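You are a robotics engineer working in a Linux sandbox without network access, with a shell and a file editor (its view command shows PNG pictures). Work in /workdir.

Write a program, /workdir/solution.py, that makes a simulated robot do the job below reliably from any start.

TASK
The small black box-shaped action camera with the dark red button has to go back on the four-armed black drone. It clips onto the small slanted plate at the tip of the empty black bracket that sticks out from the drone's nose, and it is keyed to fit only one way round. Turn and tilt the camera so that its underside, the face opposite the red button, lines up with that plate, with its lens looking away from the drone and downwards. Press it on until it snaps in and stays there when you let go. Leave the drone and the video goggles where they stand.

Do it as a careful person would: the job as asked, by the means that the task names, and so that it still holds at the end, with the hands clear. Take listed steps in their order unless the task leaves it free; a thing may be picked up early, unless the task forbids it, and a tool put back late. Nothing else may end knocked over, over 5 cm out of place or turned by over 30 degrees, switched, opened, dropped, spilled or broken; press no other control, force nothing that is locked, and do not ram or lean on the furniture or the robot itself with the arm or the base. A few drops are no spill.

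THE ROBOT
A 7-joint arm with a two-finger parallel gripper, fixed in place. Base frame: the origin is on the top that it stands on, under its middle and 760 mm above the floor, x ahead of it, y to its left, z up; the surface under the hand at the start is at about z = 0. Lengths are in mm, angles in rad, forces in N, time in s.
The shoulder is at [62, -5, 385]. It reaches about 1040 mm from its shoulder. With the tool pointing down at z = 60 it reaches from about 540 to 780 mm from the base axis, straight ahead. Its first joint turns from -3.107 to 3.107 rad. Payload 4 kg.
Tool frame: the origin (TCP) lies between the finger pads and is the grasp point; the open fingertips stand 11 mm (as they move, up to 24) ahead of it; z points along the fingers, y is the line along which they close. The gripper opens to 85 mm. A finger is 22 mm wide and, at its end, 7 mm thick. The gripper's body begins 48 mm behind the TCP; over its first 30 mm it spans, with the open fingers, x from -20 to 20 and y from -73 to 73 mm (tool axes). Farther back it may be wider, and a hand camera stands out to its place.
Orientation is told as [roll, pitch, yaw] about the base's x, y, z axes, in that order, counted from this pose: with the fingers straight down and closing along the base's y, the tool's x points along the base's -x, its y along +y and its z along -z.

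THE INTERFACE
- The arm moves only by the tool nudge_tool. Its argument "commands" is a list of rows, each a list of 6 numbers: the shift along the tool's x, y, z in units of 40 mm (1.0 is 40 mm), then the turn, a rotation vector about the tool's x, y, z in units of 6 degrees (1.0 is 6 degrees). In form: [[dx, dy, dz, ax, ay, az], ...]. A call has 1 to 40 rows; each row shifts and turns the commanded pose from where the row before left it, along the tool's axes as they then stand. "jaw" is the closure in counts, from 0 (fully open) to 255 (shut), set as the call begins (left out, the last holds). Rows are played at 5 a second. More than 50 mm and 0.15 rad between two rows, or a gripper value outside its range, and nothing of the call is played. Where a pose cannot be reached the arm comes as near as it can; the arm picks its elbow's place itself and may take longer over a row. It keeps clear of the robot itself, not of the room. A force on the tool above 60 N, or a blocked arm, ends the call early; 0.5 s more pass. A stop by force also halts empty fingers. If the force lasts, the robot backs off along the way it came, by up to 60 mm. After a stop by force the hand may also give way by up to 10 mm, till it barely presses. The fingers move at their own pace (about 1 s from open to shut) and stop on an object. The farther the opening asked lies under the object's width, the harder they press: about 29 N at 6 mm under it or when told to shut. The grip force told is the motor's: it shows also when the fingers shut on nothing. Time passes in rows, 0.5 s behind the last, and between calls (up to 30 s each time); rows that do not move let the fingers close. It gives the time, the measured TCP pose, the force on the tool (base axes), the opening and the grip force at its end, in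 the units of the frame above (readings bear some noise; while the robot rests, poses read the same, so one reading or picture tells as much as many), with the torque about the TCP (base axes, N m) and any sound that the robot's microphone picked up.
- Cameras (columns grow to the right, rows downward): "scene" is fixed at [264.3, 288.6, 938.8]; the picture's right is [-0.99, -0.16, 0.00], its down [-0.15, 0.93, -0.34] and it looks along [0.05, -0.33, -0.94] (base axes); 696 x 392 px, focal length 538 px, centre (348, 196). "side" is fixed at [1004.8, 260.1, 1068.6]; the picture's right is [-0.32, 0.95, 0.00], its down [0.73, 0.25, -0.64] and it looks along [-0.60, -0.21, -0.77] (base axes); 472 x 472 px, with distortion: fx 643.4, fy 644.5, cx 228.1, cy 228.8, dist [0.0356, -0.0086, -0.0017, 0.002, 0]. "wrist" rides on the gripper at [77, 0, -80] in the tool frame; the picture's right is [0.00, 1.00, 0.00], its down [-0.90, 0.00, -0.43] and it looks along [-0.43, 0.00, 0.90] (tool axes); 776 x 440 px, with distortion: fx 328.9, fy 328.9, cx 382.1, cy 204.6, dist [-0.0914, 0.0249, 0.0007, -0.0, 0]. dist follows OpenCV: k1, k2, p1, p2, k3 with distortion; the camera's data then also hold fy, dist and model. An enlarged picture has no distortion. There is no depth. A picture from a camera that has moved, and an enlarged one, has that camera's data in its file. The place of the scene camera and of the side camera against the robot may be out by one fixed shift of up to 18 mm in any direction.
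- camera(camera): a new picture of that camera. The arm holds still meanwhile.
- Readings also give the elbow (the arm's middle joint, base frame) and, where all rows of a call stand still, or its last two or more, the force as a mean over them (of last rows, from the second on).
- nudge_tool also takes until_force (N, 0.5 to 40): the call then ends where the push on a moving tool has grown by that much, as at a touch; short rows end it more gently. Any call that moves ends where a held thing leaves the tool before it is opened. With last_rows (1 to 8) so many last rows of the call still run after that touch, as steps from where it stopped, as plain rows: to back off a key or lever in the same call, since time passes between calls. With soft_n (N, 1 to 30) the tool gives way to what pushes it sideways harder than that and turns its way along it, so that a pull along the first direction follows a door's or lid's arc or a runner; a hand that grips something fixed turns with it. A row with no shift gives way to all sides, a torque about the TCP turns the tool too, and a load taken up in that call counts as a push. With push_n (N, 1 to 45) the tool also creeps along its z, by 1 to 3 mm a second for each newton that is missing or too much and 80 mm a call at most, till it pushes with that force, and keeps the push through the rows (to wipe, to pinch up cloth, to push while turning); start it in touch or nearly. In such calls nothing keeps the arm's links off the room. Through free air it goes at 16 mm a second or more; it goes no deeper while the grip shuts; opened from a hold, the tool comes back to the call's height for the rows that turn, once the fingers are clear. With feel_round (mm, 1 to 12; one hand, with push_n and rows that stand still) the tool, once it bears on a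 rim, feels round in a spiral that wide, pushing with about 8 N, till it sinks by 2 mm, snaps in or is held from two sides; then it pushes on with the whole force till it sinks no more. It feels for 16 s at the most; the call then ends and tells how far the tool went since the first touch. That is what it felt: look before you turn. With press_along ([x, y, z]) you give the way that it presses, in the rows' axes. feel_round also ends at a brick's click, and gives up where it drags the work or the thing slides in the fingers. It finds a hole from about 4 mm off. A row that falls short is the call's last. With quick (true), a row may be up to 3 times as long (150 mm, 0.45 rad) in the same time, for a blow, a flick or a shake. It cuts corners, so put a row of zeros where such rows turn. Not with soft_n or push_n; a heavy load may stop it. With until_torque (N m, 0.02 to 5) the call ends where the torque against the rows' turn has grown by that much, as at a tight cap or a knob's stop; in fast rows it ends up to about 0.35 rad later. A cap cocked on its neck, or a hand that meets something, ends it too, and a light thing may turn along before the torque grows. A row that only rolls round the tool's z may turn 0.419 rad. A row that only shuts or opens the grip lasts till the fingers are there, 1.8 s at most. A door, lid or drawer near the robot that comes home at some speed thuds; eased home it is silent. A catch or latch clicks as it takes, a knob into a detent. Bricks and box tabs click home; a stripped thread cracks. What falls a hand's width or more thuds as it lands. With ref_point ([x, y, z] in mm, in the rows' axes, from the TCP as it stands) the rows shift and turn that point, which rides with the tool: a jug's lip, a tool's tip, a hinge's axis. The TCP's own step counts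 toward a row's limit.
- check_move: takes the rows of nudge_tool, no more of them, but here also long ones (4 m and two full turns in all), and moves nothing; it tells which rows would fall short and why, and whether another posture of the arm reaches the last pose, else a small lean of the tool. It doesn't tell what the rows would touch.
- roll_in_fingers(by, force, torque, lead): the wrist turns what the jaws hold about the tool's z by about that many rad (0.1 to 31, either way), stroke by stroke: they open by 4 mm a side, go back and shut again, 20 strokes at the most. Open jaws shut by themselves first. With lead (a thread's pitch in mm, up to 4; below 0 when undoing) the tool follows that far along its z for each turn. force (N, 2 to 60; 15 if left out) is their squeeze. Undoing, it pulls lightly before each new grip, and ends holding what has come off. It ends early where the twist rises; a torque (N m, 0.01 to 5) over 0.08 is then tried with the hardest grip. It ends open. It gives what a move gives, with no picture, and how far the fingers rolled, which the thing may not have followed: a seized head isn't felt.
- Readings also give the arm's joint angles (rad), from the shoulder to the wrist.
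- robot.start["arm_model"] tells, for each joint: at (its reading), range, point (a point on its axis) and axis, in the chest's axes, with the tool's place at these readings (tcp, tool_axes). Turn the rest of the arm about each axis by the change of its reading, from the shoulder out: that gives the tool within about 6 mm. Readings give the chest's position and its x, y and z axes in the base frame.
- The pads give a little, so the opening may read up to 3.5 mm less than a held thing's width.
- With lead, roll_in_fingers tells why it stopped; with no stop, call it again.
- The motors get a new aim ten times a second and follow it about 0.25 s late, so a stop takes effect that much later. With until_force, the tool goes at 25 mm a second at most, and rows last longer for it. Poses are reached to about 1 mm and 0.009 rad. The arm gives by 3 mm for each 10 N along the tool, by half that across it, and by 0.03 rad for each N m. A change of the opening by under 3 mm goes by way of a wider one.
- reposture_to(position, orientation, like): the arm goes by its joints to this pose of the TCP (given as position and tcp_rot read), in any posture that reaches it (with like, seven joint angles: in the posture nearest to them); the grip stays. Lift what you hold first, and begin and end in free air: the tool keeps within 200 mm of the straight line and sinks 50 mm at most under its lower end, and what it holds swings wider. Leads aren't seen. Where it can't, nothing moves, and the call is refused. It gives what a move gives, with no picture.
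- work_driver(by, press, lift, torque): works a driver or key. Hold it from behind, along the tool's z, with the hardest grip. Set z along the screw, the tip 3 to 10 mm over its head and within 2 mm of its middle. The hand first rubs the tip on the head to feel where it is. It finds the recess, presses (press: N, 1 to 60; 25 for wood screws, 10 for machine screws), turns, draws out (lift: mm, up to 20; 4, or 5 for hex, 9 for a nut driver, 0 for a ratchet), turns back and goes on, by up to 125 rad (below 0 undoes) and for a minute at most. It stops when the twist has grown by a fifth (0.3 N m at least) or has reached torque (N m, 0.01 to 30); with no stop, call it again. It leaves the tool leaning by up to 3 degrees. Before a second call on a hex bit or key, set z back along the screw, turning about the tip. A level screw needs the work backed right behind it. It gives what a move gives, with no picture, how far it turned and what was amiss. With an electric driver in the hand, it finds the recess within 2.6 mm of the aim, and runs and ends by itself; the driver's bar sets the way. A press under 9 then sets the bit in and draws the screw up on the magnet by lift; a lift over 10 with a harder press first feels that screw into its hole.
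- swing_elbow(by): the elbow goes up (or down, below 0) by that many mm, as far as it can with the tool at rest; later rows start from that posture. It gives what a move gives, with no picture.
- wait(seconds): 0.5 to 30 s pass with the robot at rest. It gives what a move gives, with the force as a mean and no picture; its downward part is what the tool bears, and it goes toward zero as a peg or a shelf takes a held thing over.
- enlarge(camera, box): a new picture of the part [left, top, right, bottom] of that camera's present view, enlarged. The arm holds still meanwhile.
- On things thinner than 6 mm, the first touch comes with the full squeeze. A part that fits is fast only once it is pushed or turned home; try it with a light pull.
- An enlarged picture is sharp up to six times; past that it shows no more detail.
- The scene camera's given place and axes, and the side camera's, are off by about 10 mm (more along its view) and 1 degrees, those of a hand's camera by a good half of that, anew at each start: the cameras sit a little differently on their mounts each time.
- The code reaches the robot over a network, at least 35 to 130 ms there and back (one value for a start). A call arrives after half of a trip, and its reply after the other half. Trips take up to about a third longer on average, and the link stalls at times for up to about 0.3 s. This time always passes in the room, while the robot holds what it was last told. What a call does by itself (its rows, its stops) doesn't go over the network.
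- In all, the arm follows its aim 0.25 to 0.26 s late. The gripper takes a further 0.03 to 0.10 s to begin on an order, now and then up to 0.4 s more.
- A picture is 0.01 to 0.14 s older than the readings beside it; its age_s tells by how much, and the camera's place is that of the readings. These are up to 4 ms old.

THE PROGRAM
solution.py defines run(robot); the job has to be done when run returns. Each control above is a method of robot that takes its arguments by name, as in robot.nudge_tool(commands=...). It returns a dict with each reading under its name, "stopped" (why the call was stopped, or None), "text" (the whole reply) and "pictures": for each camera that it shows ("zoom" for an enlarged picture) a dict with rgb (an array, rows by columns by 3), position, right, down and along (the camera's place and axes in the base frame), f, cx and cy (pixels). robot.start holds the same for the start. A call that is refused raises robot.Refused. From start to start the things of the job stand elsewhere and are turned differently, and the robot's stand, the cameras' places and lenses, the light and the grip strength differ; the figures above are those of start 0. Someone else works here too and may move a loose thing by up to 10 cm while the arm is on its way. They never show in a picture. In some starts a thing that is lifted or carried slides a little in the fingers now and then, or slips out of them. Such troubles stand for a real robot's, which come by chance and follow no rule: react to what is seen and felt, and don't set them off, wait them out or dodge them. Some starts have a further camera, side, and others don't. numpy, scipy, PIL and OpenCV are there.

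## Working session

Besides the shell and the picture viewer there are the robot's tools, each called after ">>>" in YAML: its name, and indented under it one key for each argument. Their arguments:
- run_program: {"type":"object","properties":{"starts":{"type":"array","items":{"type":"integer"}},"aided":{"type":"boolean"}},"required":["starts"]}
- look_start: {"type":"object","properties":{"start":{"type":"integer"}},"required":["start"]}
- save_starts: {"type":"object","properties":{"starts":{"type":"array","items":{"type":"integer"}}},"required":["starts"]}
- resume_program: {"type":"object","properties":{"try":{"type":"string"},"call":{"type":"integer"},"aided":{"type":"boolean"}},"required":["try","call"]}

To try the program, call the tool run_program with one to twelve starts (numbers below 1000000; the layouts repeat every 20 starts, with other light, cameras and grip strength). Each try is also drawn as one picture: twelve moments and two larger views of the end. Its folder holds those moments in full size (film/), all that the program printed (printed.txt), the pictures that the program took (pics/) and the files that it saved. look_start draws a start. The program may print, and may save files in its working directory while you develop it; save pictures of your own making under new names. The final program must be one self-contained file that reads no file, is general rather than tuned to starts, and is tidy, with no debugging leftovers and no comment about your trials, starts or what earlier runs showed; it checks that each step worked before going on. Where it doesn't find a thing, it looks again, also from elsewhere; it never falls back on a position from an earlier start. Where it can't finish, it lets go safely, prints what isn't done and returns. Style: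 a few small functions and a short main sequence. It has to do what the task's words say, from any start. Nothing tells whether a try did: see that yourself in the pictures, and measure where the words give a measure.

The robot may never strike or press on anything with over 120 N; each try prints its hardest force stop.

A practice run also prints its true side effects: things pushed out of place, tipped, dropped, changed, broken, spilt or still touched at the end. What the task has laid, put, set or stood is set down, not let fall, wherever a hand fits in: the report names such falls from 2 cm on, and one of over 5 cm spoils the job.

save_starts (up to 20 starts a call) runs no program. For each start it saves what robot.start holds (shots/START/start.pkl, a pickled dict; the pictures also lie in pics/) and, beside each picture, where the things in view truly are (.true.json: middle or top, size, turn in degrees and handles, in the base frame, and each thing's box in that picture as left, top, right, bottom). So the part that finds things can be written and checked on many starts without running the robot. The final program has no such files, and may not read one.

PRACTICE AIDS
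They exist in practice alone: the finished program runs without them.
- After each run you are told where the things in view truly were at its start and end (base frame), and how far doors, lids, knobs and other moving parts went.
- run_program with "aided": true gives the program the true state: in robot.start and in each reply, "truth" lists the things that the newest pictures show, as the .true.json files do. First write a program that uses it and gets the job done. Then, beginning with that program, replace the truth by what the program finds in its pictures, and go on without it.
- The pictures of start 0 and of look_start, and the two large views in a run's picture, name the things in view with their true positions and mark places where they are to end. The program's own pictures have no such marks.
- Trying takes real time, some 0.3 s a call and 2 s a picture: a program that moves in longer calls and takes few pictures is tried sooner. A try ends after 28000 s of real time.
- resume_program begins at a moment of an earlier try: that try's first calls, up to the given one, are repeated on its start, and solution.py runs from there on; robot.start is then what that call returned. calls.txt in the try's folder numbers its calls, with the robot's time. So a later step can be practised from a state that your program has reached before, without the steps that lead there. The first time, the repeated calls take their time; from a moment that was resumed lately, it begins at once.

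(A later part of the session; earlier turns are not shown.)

View /workdir/view/a.png

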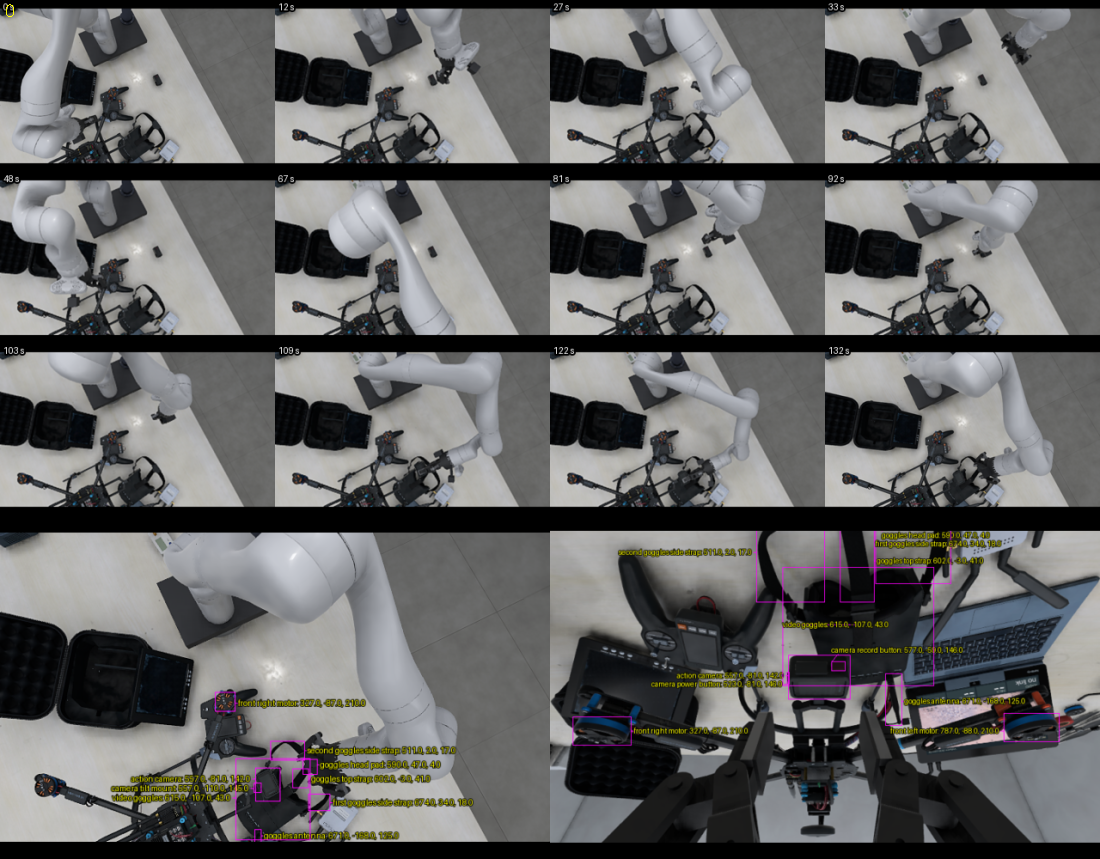

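>>> run_program:
  starts: [22,23,24,25,26,27,29,30]

```text
start 22: the program ran to its end; ended at 169 s after 83 calls; force stops 0; side effects: none; picture: runs/010_start22/film.png
truly, at the start (base frame, mm): camera tilt mount middle [557.0, -110.0, 145.0], turned to -0.0 degrees (shut 0.0, open 45.0); camera record button middle [330.0, 180.0, 46.0], slid to -0.0 (shut 0.0, open 1.0); action camera middle [350.0, 175.0, 23.0], turned 0.0 degrees; camera power button middle [384.0, 180.0, 24.0], slid to -0.0 (shut 0.0, open 1.0); front right motor middle [327.0, -87.0, 210.0], turned to -0.0 degrees (shut 0.0, open 360.0)
truly, at the end (base frame, mm): camera tilt mount middle [557.0, -110.0, 145.0], turned to -0.0 degrees (shut 0.0, open 45.0); camera record button middle [577.0, -59.0, 146.0], slid to -0.0 (shut 0.0, open 1.0); action camera middle [557.0, -81.0, 142.0], turned 180.0 degrees; camera power button middle [523.0, -81.0, 146.0], slid to -0.0 (shut 0.0, open 1.0); goggles top strap middle [602.0, -3.0, 41.0]; second goggles side strap middle [511.0, 3.0, 17.0]; front right motor middle [327.0, -87.0, 210.0], turned to 0.0 degrees (shut 0.0, open 360.0); goggles head pad middle [590.0, 47.0, 4.0], turned -170.0 degrees; front left motor middle [787.0, -87.0, 210.0], turned to 0.0 degrees (shut 0.0, open 360.0); goggles antenna middle [671.0, -168.0, 125.0], turned -170.0 degrees; video goggles middle [615.0, -107.0, 43.0], turned -170.0 degrees; first goggles side strap middle [674.0, 34.0, 18.0]; goggles band down button middle [595.0, -178.0, 83.0], slid to -0.0 (shut 0.0, open 1.0); goggles channel down button middle [580.0, -181.0, 83.0], slid to -0.0 (shut 0.0, open 1.0); goggles menu button middle [614.0, -174.0, 83.0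], slid to -0.0 (shut 0.0, open 1.0); goggles band up button middle [626.0, -172.0, 83.0], slid to -0.0 (shut 0.0, open 1.0)
truly, parts that move: camera tilt mount turns from 0 (shut) to 45 (open) degrees: -0 at the start, -0 to -0 on the way, -0 at the end; camera record button slides from 0 (shut) to 1 (open) mm: -0 at the start, -0 to -0 on the way, -0 at the end; camera power button slides from 0 (shut) to 1 (open) mm: -0 at the start, -0 to -0 on the way, -0 at the end; front right motor turns from 0 (shut) to 360 (open) degrees: -0 at the start, -0 to -0 on the way, 0 at the end; gps mast turns from 0 (shut) to 80 (open) degrees: -0 at the start, -0 to -0 on the way, -0 at the end; outer telemetry antenna turns from 0 (shut) to 90 (open) degrees: 0 at the start, 0 to 0 on the way, 0 at the end; inner telemetry antenna turns from 0 (shut) to 90 (open) degrees: 0 at the start, 0 to 0 on the way, 0 at the end; throttle stick turns from -25 (shut) to 25 (open) degrees: -25 at the start, -25 to -25 on the way, -25 at the end
The camera is on the drone.

start 23: the program ran to its end; ended at 138 s after 70 calls; force stops 0; side effects: none; picture: runs/010_start23/film.png
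truly, at the start (base frame, mm): camera tilt mount middle [557.0, -110.0, 145.0], turned to -0.0 degrees (shut 0.0, open 45.0); front right motor middle [327.0, -87.0, 210.0], turned to -0.0 degrees (shut 0.0, open 360.0); goggles top strap middle [602.0, -3.0, 41.0]; front left motor middle [787.0, -88.0, 210.0], turned to -0.0 degrees (shut 0.0, open 360.0); second goggles side strap middle [511.0, 2.0, 17.0]; goggles head pad middle [590.0, 47.0, 4.0], turned -171.0 degrees; first goggles side strap middle [674.0, 34.0, 18.0]; transmitter calibrate button middle [407.0, -94.0, 57.0], slid to -0.0 (shut 0.0, open 1.0); goggles antenna middle [671.0, -168.0, 125.0], turned -170.0 degrees; transmitter beeper button middle [393.0, -90.0, 57.0], slid to -0.0 (shut 0.0, open 1.0); camera power button middle [384.0, 180.0, 24.0], slid to -0.0 (shut 0.0, open 1.0); transmitter bind button middle [380.0, -86.0, 57.0], slid to -0.0 (shut 0.0, open 1.0); video goggles middle [615.0, -107.0, 43.0], turned -170.0 degrees; throttle stick middle [430.0, -142.0, 68.0], turned to -25.0 degrees (shut -25.0, open 25.0); transmitter power button middle [367.0, -82.0, 57.0], slid to -0.0 (shut 0.0, open 1.0); camera record button middle [330.0, 180.0, 46.0], slid to -0.0 (shut 0.0, open 1.0)
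truly, at the end (base frame, mm): camera tilt mount middle [557.0, -110.0, 145.0], turned to 1.8 degrees (shut 0.0, open 45.0); camera record button middle [577.0, -59.0, 148.0], slid to -0.0 (shut 0.0, open 1.0); action camera middle [557.0, -81.0, 143.0], turned 180.0 degrees; camera power button middle [523.0, -81.0, 147.0], slid to -0.0 (shut 0.0, open 1.0); goggles top strap middle [602.0, -3.0, 41.0]; second goggles side strap middle [511.0, 2.0, 17.0]; front left motor middle [787.0, -88.0, 210.0], turned to 0.0 degrees (shut 0.0, open 360.0); front right motor middle [327.0, -87.0, 210.0], turned to 0.0 degrees (shut 0.0, open 360.0); goggles head pad middle [590.0, 47.0, 4.0], turned -171.0 degrees; goggles antenna middle [671.0, -168.0, 125.0], turned -170.0 degrees; video goggles middle [615.0, -107.0, 43.0], turned -170.0 degrees; first goggles side strap middle [674.0, 34.0, 18.0]; goggles menu button middle [614.0, -175.0, 83.0], slid to -0.0 (shut 0.0, open 1.0); goggles band up button middle [626.0, -173.0, 83.0], slid to -0.0 (shut 0.0, open 1.0); goggles channel up button middle [637.0, -170.0, 83.0], slid to -0.0 (shut 0.0, open 1.0); goggles power button middle [649.0, -168.0, 83.0], slid to -0.0 (shut 0.0, open 1.0)
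truly, parts that move: camera tilt mount turns from 0 (shut) to 45 (open) degrees: -0 at the start, -0 to 1.8 on the way, 1.8 at the end; front right motor turns from 0 (shut) to 360 (open) degrees: -0 at the start, -0 to -0 on the way, 0 at the end; front left motor turns from 0 (shut) to 360 (open) degrees: -0 at the start, -0 to -0 on the way, 0 at the end; transmitter calibrate button slides from 0 (shut) to 1 (open) mm: -0 at the start, -0 to -0 on the way, -0 at the end; transmitter beeper button slides from 0 (shut) to 1 (open) mm: -0 at the start, -0 to -0 on the way, -0 at the end; camera power button slides from 0 (shut) to 1 (open) mm: -0 at the start, -0 to -0 on the way, -0 at the end; transmitter bind button slides from 0 (shut) to 1 (open) mm: -0 at the start, -0 to -0 on the way, -0 at the end; throttle stick turns from -25 (shut) to 25 (open) degrees: -25 at the start, -25 to -25 on the way, -25 at the end
The camera is on the drone.

start 24: the program ran to its end; ended at 501 s after 241 calls; force stops 0; side effects: none; picture: runs/010_start24/film.png
truly, at the start (base frame, mm): camera tilt mount middle [507.0, -110.0, 145.0], turned to -0.0 degrees (shut 0.0, open 45.0); drone bind button middle [456.0, -272.0, 204.0], slid to -0.0 (shut 0.0, open 1.0); gps mast middle [505.0, -426.0, 290.0], turned to -0.0 degrees (shut 0.0, open 80.0); outer telemetry antenna middle [448.0, -443.0, 212.0], turned to 0.0 degrees (shut 0.0, open 90.0); inner telemetry antenna middle [469.0, -442.0, 212.0], turned to 0.0 degrees (shut 0.0, open 90.0); quadcopter drone middle [503.0, -323.0, 134.0], turned 180.0 degrees; front right motor middle [277.0, -87.0, 210.0], turned to -0.0 degrees (shut 0.0, open 360.0); rear right motor middle [277.0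, -547.0, 210.0], turned to -0.0 degrees (shut 0.0, open 360.0); transmitter volume knob middle [349.0, -196.0, 56.0], turned to 0.0 degrees (shut 0.0, open 240.0); throttle stick middle [380.0, -142.0, 68.0], turned to -25.0 degrees (shut -25.0, open 25.0); yaw gimbal middle [377.0, -151.0, 52.0], turned to 0.0 degrees (shut 0.0, open 25.0); transmitter backlight switch middle [253.0, -161.0, 60.0], turned to -22.0 degrees (shut -22.0, open 22.0); pitch stick middle [264.0, -117.0, 70.0], turned to 0.0 degrees (shut 0.0, open 25.0); goggles band down button middle [545.0, -178.0, 83.0], slid to -0.0 (shut 0.0, open 1.0); transmitter calibrate button middle [357.0, -94.0, 57.0], slid to -0.0 (shut 0.0, open 1.0); transmitter beeper button middle [343.0, -90.0, 57.0], slid to -0.0 (shut 0.0, open 1.0)
truly, at the end (base frame, mm): camera tilt mount middle [507.0, -110.0, 145.0], turned to 0.1 degrees (shut 0.0, open 45.0); camera record button middle [527.0, -59.0, 146.0], slid to -0.0 (shut 0.0, open 1.0); action camera middle [507.0, -81.0, 142.0], turned 180.0 degrees; camera power button middle [473.0, -81.0, 146.0], slid to -0.0 (shut 0.0, open 1.0); goggles top strap middle [552.0, -3.0, 41.0]; second goggles side strap middle [461.0, 2.0, 17.0]; front right motor middle [277.0, -87.0, 210.0], turned to 0.0 degrees (shut 0.0, open 360.0); goggles head pad middle [540.0, 47.0, 4.0], turned -171.0 degrees; front left motor middle [737.0, -88.0, 210.0], turned to 0.0 degrees (shut 0.0, open 360.0); goggles antenna middle [621.0, -168.0, 125.0], turned -170.0 degrees; video goggles middle [565.0, -107.0, 43.0], turned -170.0 degrees; first goggles side strap middle [624.0, 34.0, 18.0]; goggles menu button middle [564.0, -175.0, 83.0], slid to -0.0 (shut 0.0, open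 1.0); goggles band up button middle [576.0, -173.0, 83.0], slid to -0.0 (shut 0.0, open 1.0); goggles channel up button middle [587.0, -170.0, 83.0], slid to -0.0 (shut 0.0, open 1.0); transmitter calibrate button middle [357.0, -94.0, 57.0], slid to -0.0 (shut 0.0, open 1.0)
truly, parts that move: camera tilt mount turns from 0 (shut) to 45 (open) degrees: -0 at the start, -0 to 0.1 on the way, 0.1 at the end; drone bind button slides from 0 (shut) to 1 (open) mm: -0 at the start, -0 to -0 on the way, -0 at the end; gps mast turns from 0 (shut) to 80 (open) degrees: -0 at the start, -0 to -0 on the way, -0 at the end; outer telemetry antenna turns from 0 (shut) to 90 (open) degrees: 0 at the start, 0 to 0 on the way, 0 at the end; inner telemetry antenna turns from 0 (shut) to 90 (open) degrees: 0 at the start, 0 to 0 on the way, 0 at the end; front right motor turns from 0 (shut) to 360 (open) degrees: -0 at the start, -0 to -0 on the way, 0 at the end; rear right motor turns from 0 (shut) to 360 (open) degrees: -0 at the start, -0 to -0 on the way, -0 at the end; transmitter volume knob turns from 0 (shut) to 240 (open) degrees: 0 at the start, 0 to 0 on the way, 0 at the end
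Setback: the camera doesn't snap in.
Setback: the arm doesn't reach its aim.
The camera is on the drone.

start 25: the program ran to its end; ended at 594 s after 288 calls; force stops 0; side effects: none; picture: runs/010_start25/film.png
truly, at the start (base frame, mm): camera tilt mount middle [557.0, -110.0, 145.0], turned to -0.0 degrees (shut 0.0, open 45.0); goggles antenna middle [671.0, -168.0, 125.0], turned -170.0 degrees; drone bind button middle [506.0, -272.0, 204.0], slid to -0.0 (shut 0.0, open 1.0); front left motor middle [787.0, -88.0, 210.0], turned to -0.0 degrees (shut 0.0, open 360.0); goggles channel down button middle [580.0, -181.0, 83.0], slid to -0.0 (shut 0.0, open 1.0); goggles band down button middle [595.0, -178.0, 83.0], slid to -0.0 (shut 0.0, open 1.0); front right motor middle [327.0, -87.0, 210.0], turned to -0.0 degrees (shut 0.0, open 360.0); goggles channel up button middle [637.0, -170.0, 83.0], slid to -0.0 (shut 0.0, open 1.0); goggles power button middle [649.0, -168.0, 83.0], slid to -0.0 (shut 0.0, open 1.0); goggles top strap middle [602.0, -3.0, 41.0]; video goggles middle [615.0, -107.0, 43.0], turned -170.0 degrees; goggles search button middle [682.0, -161.0, 83.0], slid to -0.0 (shut 0.0, open 1.0); throttle stick middle [430.0, -142.0, 68.0], turned to -25.0 degrees (shut -25.0, open 25.0); transmitter calibrate button middle [407.0, -94.0, 57.0], slid to -0.0 (shut 0.0, open 1.0); second goggles side strap middle [511.0, 2.0, 17.0]; quadcopter drone middle [553.0, -323.0, 134.0], turned 180.0 degrees
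truly, at the end (base frame, mm): camera tilt mount middle [557.0, -110.0, 145.0], turned to -0.0 degrees (shut 0.0, open 45.0); camera record button middle [577.0, -59.0, 146.0], slid to -0.0 (shut 0.0, open 1.0); action camera middle [557.0, -81.0, 142.0], turned 180.0 degrees; camera power button middle [523.0, -81.0, 146.0], slid to -0.0 (shut 0.0, open 1.0); goggles top strap middle [602.0, -3.0, 41.0]; second goggles side strap middle [511.0, 2.0, 17.0]; goggles head pad middle [590.0, 47.0, 4.0], turned -171.0 degrees; front right motor middle [327.0, -87.0, 210.0], turned to 0.0 degrees (shut 0.0, open 360.0); front left motor middle [787.0, -88.0, 210.0], turned to 0.0 degrees (shut 0.0, open 360.0); goggles antenna middle [671.0, -168.0, 125.0], turned -170.0 degrees; video goggles middle [615.0, -107.0, 43.0], turned -170.0 degrees; first goggles side strap middle [674.0, 34.0, 18.0]; goggles band down button middle [595.0, -178.0, 83.0], slid to -0.0 (shut 0.0, open 1.0); goggles channel down button middle [580.0, -181.0, 83.0], slid to -0.0 (shut 0.0, open 1.0); goggles menu button middle [614.0, -175.0, 83.0], slid to -0.0 (shut 0.0, open 1.0); goggles band up button middle [626.0, -173.0, 83.0], slid to -0.0 (shut 0.0, open 1.0)
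truly, parts that move: camera tilt mount turns from 0 (shut) to 45 (open) degrees: -0 at the start, -0 to -0 on the way, -0 at the end; drone bind button slides from 0 (shut) to 1 (open) mm: -0 at the start, -0 to -0 on the way, -0 at the end; front left motor turns from 0 (shut) to 360 (open) degrees: -0 at the start, -0 to -0 on the way, 0 at the end; goggles channel down button slides from 0 (shut) to 1 (open) mm: -0 at the start, -0 to -0 on the way, -0 at the end; goggles band down button slides from 0 (shut) to 1 (open) mm: -0 at the start, -0 to -0 on the way, -0 at the end; front right motor turns from 0 (shut) to 360 (open) degrees: -0 at the start, -0 to -0 on the way, 0 at the end; goggles channel up button slides from 0 (shut) to 1 (open) mm: -0 at the start, -0 to -0 on the way, -0 at the end; goggles power button slides from 0 (shut) to 1 (open) mm: -0 at the start, -0 to -0 on the way, -0 at the end
Setback: the camera sits badly in the fingers.
Setback: the camera sits badly in the fingers.
The camera is on the drone.

start 26: the program ran to its end; ended at 304 s after 153 calls; force stops 0; side effects: none; picture: runs/010_start26/film.png
truly, at the start (base frame, mm): camera tilt mount middle [557.0, -110.0, 145.0], turned to -0.0 degrees (shut 0.0, open 45.0); outer telemetry antenna middle [498.0, -442.0, 212.0], turned to 0.0 degrees (shut 0.0, open 90.0); gps mast middle [555.0, -426.0, 290.0], turned to -0.0 degrees (shut 0.0, open 80.0); drone safety button middle [555.0, -452.0, 302.0], slid to -0.0 (shut 0.0, open 1.0); rear right motor middle [327.0, -547.0, 210.0], turned to -0.0 degrees (shut 0.0, open 360.0); inner telemetry antenna middle [519.0, -442.0, 212.0], turned to 0.0 degrees (shut 0.0, open 90.0); quadcopter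 drone middle [553.0, -323.0, 134.0], turned 180.0 degrees; front right motor middle [327.0, -87.0, 210.0], turned to -0.0 degrees (shut 0.0, open 360.0); transmitter volume knob middle [399.0, -196.0, 56.0], turned to 0.0 degrees (shut 0.0, open 240.0); field monitor middle [194.0, -246.0, 62.0], turned 148.0 degrees; monitor volume down button middle [268.0, -218.0, 25.0], slid to -0.0 (shut 0.0, open 1.0); throttle stick middle [430.0, -142.0, 68.0], turned to -25.0 degrees (shut -25.0, open 25.0); monitor volume up button middle [257.0, -211.0, 25.0], slid to -0.0 (shut 0.0, open 1.0); yaw gimbal middle [427.0, -151.0, 52.0], turned to 0.0 degrees (shut 0.0, open 25.0); monitor down button middle [246.0, -204.0, 25.0], slid to -0.0 (shut 0.0, open 1.0); pitch stick middle [314.0, -117.0, 70.0], turned to 0.0 degrees (shut 0.0, open 25.0)
truly, at the end (base frame, mm): camera tilt mount middle [557.0, -110.0, 145.0], turned to -0.0 degrees (shut 0.0, open 45.0); camera record button middle [577.0, -59.0, 146.0], slid to -0.0 (shut 0.0, open 1.0); action camera middle [557.0, -81.0, 142.0], turned 180.0 degrees; camera power button middle [523.0, -81.0, 146.0], slid to -0.0 (shut 0.0, open 1.0); goggles top strap middle [602.0, -3.0, 41.0]; second goggles side strap middle [511.0, 3.0, 17.0]; front right motor middle [327.0, -87.0, 210.0], turned to 0.0 degrees (shut 0.0, open 360.0); front left motor middle [787.0, -87.0, 210.0], turned to 0.0 degrees (shut 0.0, open 360.0); goggles head pad middle [590.0, 47.0, 4.0], turned -170.0 degrees; goggles antenna middle [671.0, -168.0, 125.0], turned -170.0 degrees; video goggles middle [615.0, -107.0, 43.0], turned -170.0 degrees; first goggles side strap middle [674.0, 34.0, 18.0]; goggles menu button middle [614.0, -174.0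, 83.0], slid to -0.0 (shut 0.0, open 1.0); goggles band up button middle [626.0, -172.0, 83.0], slid to -0.0 (shut 0.0, open 1.0); goggles channel up button middle [637.0, -170.0, 83.0], slid to -0.0 (shut 0.0, open 1.0); goggles power button middle [649.0, -167.0, 83.0], slid to -0.0 (shut 0.0, open 1.0)
truly, parts that move: camera tilt mount turns from 0 (shut) to 45 (open) degrees: -0 at the start, -0 to -0 on the way, -0 at the end; outer telemetry antenna turns from 0 (shut) to 90 (open) degrees: 0 at the start, 0 to 0 on the way, 0 at the end; gps mast turns from 0 (shut) to 80 (open) degrees: -0 at the start, -0 to -0 on the way, -0 at the end; drone safety button slides from 0 (shut) to 1 (open) mm: -0 at the start, -0 to -0 on the way, -0 at the end; rear right motor turns from 0 (shut) to 360 (open) degrees: -0 at the start, -0 to -0 on the way, -0 at the end; inner telemetry antenna turns from 0 (shut) to 90 (open) degrees: 0 at the start, 0 to 0 on the way, 0 at the end; front right motor turns from 0 (shut) to 360 (open) degrees: -0 at the start, -0 to -0 on the way, 0 at the end; transmitter volume knob turns from 0 (shut) to 240 (open) degrees: 0 at the start, 0 to 0 on the way, 0 at the end
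Setback: the camera sits badly in the fingers.
The camera is on the drone.

start 27: the program ran to its end; ended at 197 s after 94 calls; force stops 0; side effects: none; picture: runs/010_start27/film.png
truly, at the start (base frame, mm): camera tilt mount middle [557.0, -110.0, 145.0], turned to -0.0 degrees (shut 0.0, open 45.0); front right motor middle [327.0, -87.0, 210.0], turned to -0.0 degrees (shut 0.0, open 360.0); camera record button middle [330.0, 180.0, 46.0], slid to -0.0 (shut 0.0, open 1.0); action camera middle [350.0, 175.0, 23.0], turned 0.0 degrees; transmitter power button middle [367.0, -82.0, 57.0], slid to -0.0 (shut 0.0, open 1.0); transmitter bind button middle [380.0, -86.0, 57.0], slid to -0.0 (shut 0.0, open 1.0); transmitter beeper button middle [393.0, -90.0, 57.0], slid to -0.0 (shut 0.0, open 1.0); transmitter calibrate button middle [407.0, -94.0, 57.0], slid to -0.0 (shut 0.0, open 1.0); second goggles side strap middle [511.0, 2.0, 17.0]; pitch stick middle [314.0, -117.0, 70.0], turned to 0.0 degrees (shut 0.0, open 25.0); goggles top strap middle [602.0, -3.0, 41.0]; throttle stick middle [430.0, -142.0, 68.0], turned to -25.0 degrees (shut -25.0, open 25.0); roll gimbal middle [314.0, -117.0, 51.0], turned to -0.0 degrees (shut 0.0, open 25.0); goggles head pad middle [590.0, 47.0, 4.0], turned -171.0 degrees; radio transmitter middle [379.0, -110.0, 26.0], turned 163.0 degrees; yaw gimbal middle [427.0, -151.0, 52.0], turned to 0.0 degrees (shut 0.0, open 25.0)
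truly, at the end (base frame, mm): camera tilt mount middle [557.0, -110.0, 145.0], turned to 1.8 degrees (shut 0.0, open 45.0); camera record button middle [577.0, -59.0, 148.0], slid to -0.0 (shut 0.0, open 1.0); action camera middle [557.0, -81.0, 143.0], turned 180.0 degrees; camera power button middle [523.0, -81.0, 147.0], slid to -0.0 (shut 0.0, open 1.0); goggles top strap middle [602.0, -3.0, 41.0]; second goggles side strap middle [511.0, 2.0, 17.0]; front right motor middle [327.0, -87.0, 210.0], turned to 0.0 degrees (shut 0.0, open 360.0); front left motor middle [787.0, -88.0, 210.0], turned to 0.0 degrees (shut 0.0, open 360.0); goggles head pad middle [590.0, 47.0, 4.0], turned -171.0 degrees; goggles antenna middle [671.0, -168.0, 125.0], turned -170.0 degrees; video goggles middle [615.0, -107.0, 43.0], turned -170.0 degrees; first goggles side strap middle [674.0, 34.0, 18.0]; goggles menu button middle [614.0, -175.0, 83.0], slid to -0.0 (shut 0.0, open 1.0); goggles band up button middle [626.0, -173.0, 83.0], slid to -0.0 (shut 0.0, open 1.0); goggles channel up button middle [637.0, -170.0, 83.0], slid to -0.0 (shut 0.0, open 1.0); goggles power button middle [649.0, -168.0, 83.0], slid to -0.0 (shut 0.0, open 1.0)
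truly, parts that move: camera tilt mount turns from 0 (shut) to 45 (open) degrees: -0 at the start, -0 to 1.8 on the way, 1.8 at the end; front right motor turns from 0 (shut) to 360 (open) degrees: -0 at the start, -0 to -0 on the way, 0 at the end; camera record button slides from 0 (shut) to 1 (open) mm: -0 at the start, -0 to -0 on the way, -0 at the end; transmitter power button slides from 0 (shut) to 1 (open) mm: -0 at the start, -0 to -0 on the way, -0 at the end; transmitter bind button slides from 0 (shut) to 1 (open) mm: -0 at the start, -0 to -0 on the way, -0 at the end; transmitter beeper button slides from 0 (shut) to 1 (open) mm: -0 at the start, -0 to -0 on the way, -0 at the end; transmitter calibrate button slides from 0 (shut) to 1 (open) mm: -0 at the start, -0 to -0 on the way, -0 at the end; pitch stick turns from 0 (shut) to 25 (open) degrees: 0 at the start, 0 to 0 on the way, 0 at the end
The camera is on the drone.

start 29: the program ran to its end; ended at 142 s after 70 calls; force stops 0; side effects: none; picture: runs/010_start29/film.png
truly, at the start (base frame, mm): camera tilt mount middle [557.0, -110.0, 145.0], turned to -0.0 degrees (shut 0.0, open 45.0); front right motor middle [327.0, -87.0, 210.0], turned to -0.0 degrees (shut 0.0, open 360.0); camera power button middle [384.0, 180.0, 24.0], slid to -0.0 (shut 0.0, open 1.0); camera record button middle [330.0, 180.0, 46.0], slid to -0.0 (shut 0.0, open 1.0); action camera middle [350.0, 175.0, 23.0], turned 0.0 degrees; second goggles side strap middle [511.0, 3.0, 17.0]; goggles top strap middle [602.0, -3.0, 41.0]; goggles head pad middle [590.0, 47.0, 4.0], turned -170.0 degrees; transmitter calibrate button middle [407.0, -94.0, 57.0], slid to -0.0 (shut 0.0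, open 1.0); transmitter beeper button middle [394.0, -90.0, 57.0], slid to -0.0 (shut 0.0, open 1.0); transmitter bind button middle [380.0, -86.0, 57.0], slid to -0.0 (shut 0.0, open 1.0); transmitter power button middle [367.0, -82.0, 57.0], slid to -0.0 (shut 0.0, open 1.0); throttle stick middle [430.0, -142.0, 68.0], turned to -25.0 degrees (shut -25.0, open 25.0); first goggles side strap middle [674.0, 34.0, 18.0]; pitch stick middle [314.0, -117.0, 70.0], turned to 0.0 degrees (shut 0.0, open 25.0); yaw gimbal middle [427.0, -151.0, 52.0], turned to 0.0 degrees (shut 0.0, open 25.0)
truly, at the end (base frame, mm): camera tilt mount middle [557.0, -110.0, 145.0], turned to -0.0 degrees (shut 0.0, open 45.0); camera record button middle [577.0, -59.0, 146.0], slid to -0.0 (shut 0.0, open 1.0); action camera middle [557.0, -81.0, 142.0], turned -180.0 degrees; camera power button middle [523.0, -81.0, 146.0], slid to -0.0 (shut 0.0, open 1.0); goggles top strap middle [602.0, -3.0, 41.0]; second goggles side strap middle [511.0, 3.0, 17.0]; front right motor middle [327.0, -87.0, 210.0], turned to 0.0 degrees (shut 0.0, open 360.0); goggles head pad middle [590.0, 47.0, 4.0], turned -170.0 degrees; front left motor middle [787.0, -87.0, 210.0], turned to 0.0 degrees (shut 0.0, open 360.0); goggles antenna middle [671.0, -168.0, 125.0], turned -170.0 degrees; video goggles middle [615.0, -107.0, 43.0], turned -170.0 degrees; first goggles side strap middle [674.0, 34.0, 18.0]; goggles menu button middle [614.0, -174.0, 83.0], slid to -0.0 (shut 0.0, open 1.0); goggles band up button middle [626.0, -172.0, 83.0], slid to -0.0 (shut 0.0, open 1.0); goggles channel up button middle [637.0, -170.0, 83.0], slid to -0.0 (shut 0.0, open 1.0); transmitter calibrate button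 middle [407.0, -94.0, 57.0], slid to -0.0 (shut 0.0, open 1.0)
truly, parts that move: camera tilt mount turns from 0 (shut) to 45 (open) degrees: -0 at the start, -0 to -0 on the way, -0 at the end; front right motor turns from 0 (shut) to 360 (open) degrees: -0 at the start, -0 to -0 on the way, 0 at the end; camera power button slides from 0 (shut) to 1 (open) mm: -0 at the start, -0 to -0 on the way, -0 at the end; camera record button slides from 0 (shut) to 1 (open) mm: -0 at the start, -0 to -0 on the way, -0 at the end; transmitter calibrate button slides from 0 (shut) to 1 (open) mm: -0 at the start, -0 to -0 on the way, -0 at the end; transmitter beeper button slides from 0 (shut) to 1 (open) mm: -0 at the start, -0 to -0 on the way, -0 at the end; transmitter bind button slides from 0 (shut) to 1 (open) mm: -0 at the start, -0 to -0 on the way, -0 at the end; transmitter power button slides from 0 (shut) to 1 (open) mm: -0 at the start, -0 to -0 on the way, -0 at the end
The camera is on the drone.

start 30: the program ran to its end; ended at 138 s after 68 calls; force stops 0; side effects: none; picture: runs/010_start30/film.png
truly, at the start (base frame, mm): camera tilt mount middle [557.0, -110.0, 145.0], turned to -0.0 degrees (shut 0.0, open 45.0); camera record button middle [330.0, 180.0, 46.0], slid to -0.0 (shut 0.0, open 1.0); action camera middle [350.0, 175.0, 23.0], turned 0.0 degrees; camera power button middle [384.0, 180.0, 24.0], slid to -0.0 (shut 0.0, open 1.0); front right motor middle [327.0, -87.0, 210.0], turned to -0.0 degrees (shut 0.0, open 360.0); second goggles side strap middle [511.0, 3.0, 17.0]
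truly, at the end (base frame, mm): camera tilt mount middle [557.0, -110.0, 145.0], turned to -0.0 degrees (shut 0.0, open 45.0); camera record button middle [577.0, -59.0, 146.0], slid to -0.0 (shut 0.0, open 1.0); action camera middle [557.0, -81.0, 142.0], turned 180.0 degrees; camera power button middle [523.0, -81.0, 146.0], slid to -0.0 (shut 0.0, open 1.0); goggles top strap middle [602.0, -3.0, 41.0]; second goggles side strap middle [511.0, 3.0, 17.0]; front right motor middle [327.0, -87.0, 210.0], turned to 0.0 degrees (shut 0.0, open 360.0); goggles head pad middle [590.0, 47.0, 4.0], turned -170.0 degrees; front left motor middle [787.0, -87.0, 210.0], turned to 0.0 degrees (shut 0.0, open 360.0); goggles antenna middle [671.0, -168.0, 125.0], turned -170.0 degrees; video goggles middle [615.0, -107.0, 43.0], turned -170.0 degrees; first goggles side strap middle [674.0, 34.0, 18.0]; goggles band down button middle [595.0, -178.0, 83.0], slid to -0.0 (shut 0.0, open 1.0); goggles channel down button middle [580.0, -181.0, 83.0], slid to -0.0 (shut 0.0, open 1.0); goggles menu button middle [614.0, -174.0, 83.0], slid to -0.0 (shut 0.0, open 1.0); goggles band up button middle [626.0, -172.0, 83.0], slid to -0.0 (shut 0.0, open 1.0)
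truly, parts that move: camera tilt mount turns from 0 (shut) to 45 (open) degrees: -0 at the start, -0 to -0 on the way, -0 at the end; camera record button slides from 0 (shut) to 1 (open) mm: -0 at the start, -0 to -0 on the way, -0 at the end; camera power button slides from 0 (shut) to 1 (open) mm: -0 at the start, -0 to -0 on the way, -0 at the end; front right motor turns from 0 (shut) to 360 (open) degrees: -0 at the start, -0 to -0 on the way, 0 at the end; throttle stick turns from -25 (shut) to 25 (open) degrees: -25 at the start, -25 to -25 on the way, -25 at the end; transmitter mode switch turns from -22 (shut) to 22 (open) degrees: -22 at the start, -22 to -22 on the way, -22 at the end; transmitter arm switch turns from -22 (shut) to 22 (open) degrees: -22 at the start, -22 to -22 on the way, -22 at the end; transmitter volume knob turns from 0 (shut) to 240 (open) degrees: 0 at the start, 0 to 0 on the way, 0 at the end
The camera is on the drone.
```

```bash
cd /workdir; cat > dl.sh <<'E'
#!/bin/bash
# condensed dev log
sed -E "s/ H \[[^]]*\]//; s/\"stopped in row[^\"]*\"/STOP/; s/ +/ /g; s/\{'until_force': ([0-9]+)\}/uf\1/" runs/$1/dev.txt
E
chmod +x dl.sh; for s in 22 27 26; do echo == $s; ./dl.sh 010_start$s | grep -E "held|snap|short|STOP|best \[[0-9]+\] .*\[\[" | cut -c1-170; done
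```

```text
== 22
63.7 best [10] [ 557.2 -105.2 145.9 0. 0. 0.6] [[82, 100]]
102.1 best [14] [348.9 180.9 60.7 -0.3 -0.1 0.4] [[78, 95]]
102.1 held [ 0.7 1. -1.3 0.3 0. 0. ] 31.5 25.7
124.6 best [16] [ 561.3 -90.1 143.4 4.5 -124.9 -124.3] [[23, 22]]
124.6 held [ 2.3 0.2 -0.6 0.2 4.2 -0.1] 30.9 26.0
135.6 best [17] [342.5 177.7 52.2 -0.9 7.3 0.9] [[74, 89]]
135.6 held [ 3.2 1. 6.7 0.4 7.2 -0.2] 30.9 26.3
154.4 best [19] [ 556. -88.7 143.6 -0.4 -127.5 -126.5] [[59, 75]]
154.4 held [ 2.8 0.3 7.1 0.3 6.7 -0.1] 30.9 25.8
157.6 nudge 10 uf8 [566.0, -63.1, 144.5] F [1.0, 0.5, 0.2] w 30.9 ['heard: snap', STOP]
== 27
60.2 best [10] [ 557.8 -105.9 145.8 0. 0. -0.2] [[82, 100]]
98.1 best [14] [348.5 180.4 59.8 -0.1 -0.4 -0.6] [[63, 94]]
98.1 held [-0.2 1.3 0.1 0.2 -0.8 0.3] 30.7 26.3
118.1 best [16] [554.8 -88.2 144.1 1.1 125.1 128.7] [[54, 61]]
118.1 held [-2.4 0.4 -0.2 0. -1.6 0.5] 30.7 26.7
131.7 best [17] [349.3 179.7 59.2 -0.2 -0.4 -0.5] [[65, 92]]
131.7 held [-0.5 1.2 -0.3 0.2 -0.7 0.3] 30.7 26.8
149.9 best [19] [555.3 -88.7 144.3 1.1 125.1 128.9] [[53, 70]]
149.9 held [-2.2 0.6 0.1 0. -1.5 0.5] 30.7 26.6
163.6 best [20] [352.1 179.8 60.7 -0.1 -0.5 -0.6] [[64, 95]]
163.6 held [-0.3 1. -0.6 0.2 -0.6 0.2] 30.7 26.5
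182.2 best [22] [554.4 -88.6 144.3 0.4 124.7 128.7] [[54, 65]]
182.2 held [-2.2 0.7 -0.2 0.1 -1.5 0.5] 30.7 27.1
185.1 nudge 10 uf8 [569.5, -71.4, 145.6] F [2.6, 5.4, -0.2] w 30.7 ['heard: snap']
== 26
59.2 best [10] [ 557.9 -106.5 145.9 0. 0. 0.1] [[81, 100]]
96.1 best [14] [349.7 176.2 60.8 -0.1 -0.4 0.7] [[70, 85]]
96.1 held [ 1.3 0. -0.4 0.2 -0.5 -0.4] 31.3 37.9
118.4 best [16] [ 563.2 -96. 144.5 6.7 -124.6 -122.9] [[51, 38]]
118.4 held [ 3.1 0.3 4.9 0.4 6. -0.6] 30.5 37.7
129.4 best [17] [346.5 178.4 52.9 -0.2 5.7 0. ] [[79, 90]]
129.4 held [ 3.1 -0. 7.1 0.2 5.8 -0. ] 30.5 37.5
147.6 best [19] [ 558.7 -97. 144.7 5.4 -125.2 -123.6] [[56, 66]]
147.6 held [ 1.8 0.3 13.5 0.3 10.7 -0.2] 30.5 38.3
158.4 best [20] [352.2 176. 53.7 -0.2 -14.1 0.2] [[11, 29]]
158.4 held [ 1.8 0.1 8.9 0. -14.2 -0. ] 30.5 37.8
164.8 nudge 14 uf4 [342.2, 178.2, 75.2] F [-0.4, 0.4, 0.4] w 30.5 [STOP]
232.5 best [31] [ 557.8 -106.9 146. 0. 0. 0.3] [[82, 100]]
267.7 best [35] [339.2 176.3 60.5 -0.5 -0.4 0.8] [[69, 85]]
267.7 held [ 0.3 -0.1 -0.6 0. -0.6 -0.1] 30.5 37.6
289.2 best [37] [ 555.8 -92.2 144.2 -1.1 -128.3 -125.8] [[51, 58]]
289.2 held [-0.9 -0.1 1.1 -0. -1.3 -0.2] 30.5 37.8
292.4 nudge 10 uf8 [568.2, -71.4, 144.3] F [2.3, -0.6, 0.6] w 30.5 ['heard: snap', STOP]
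```

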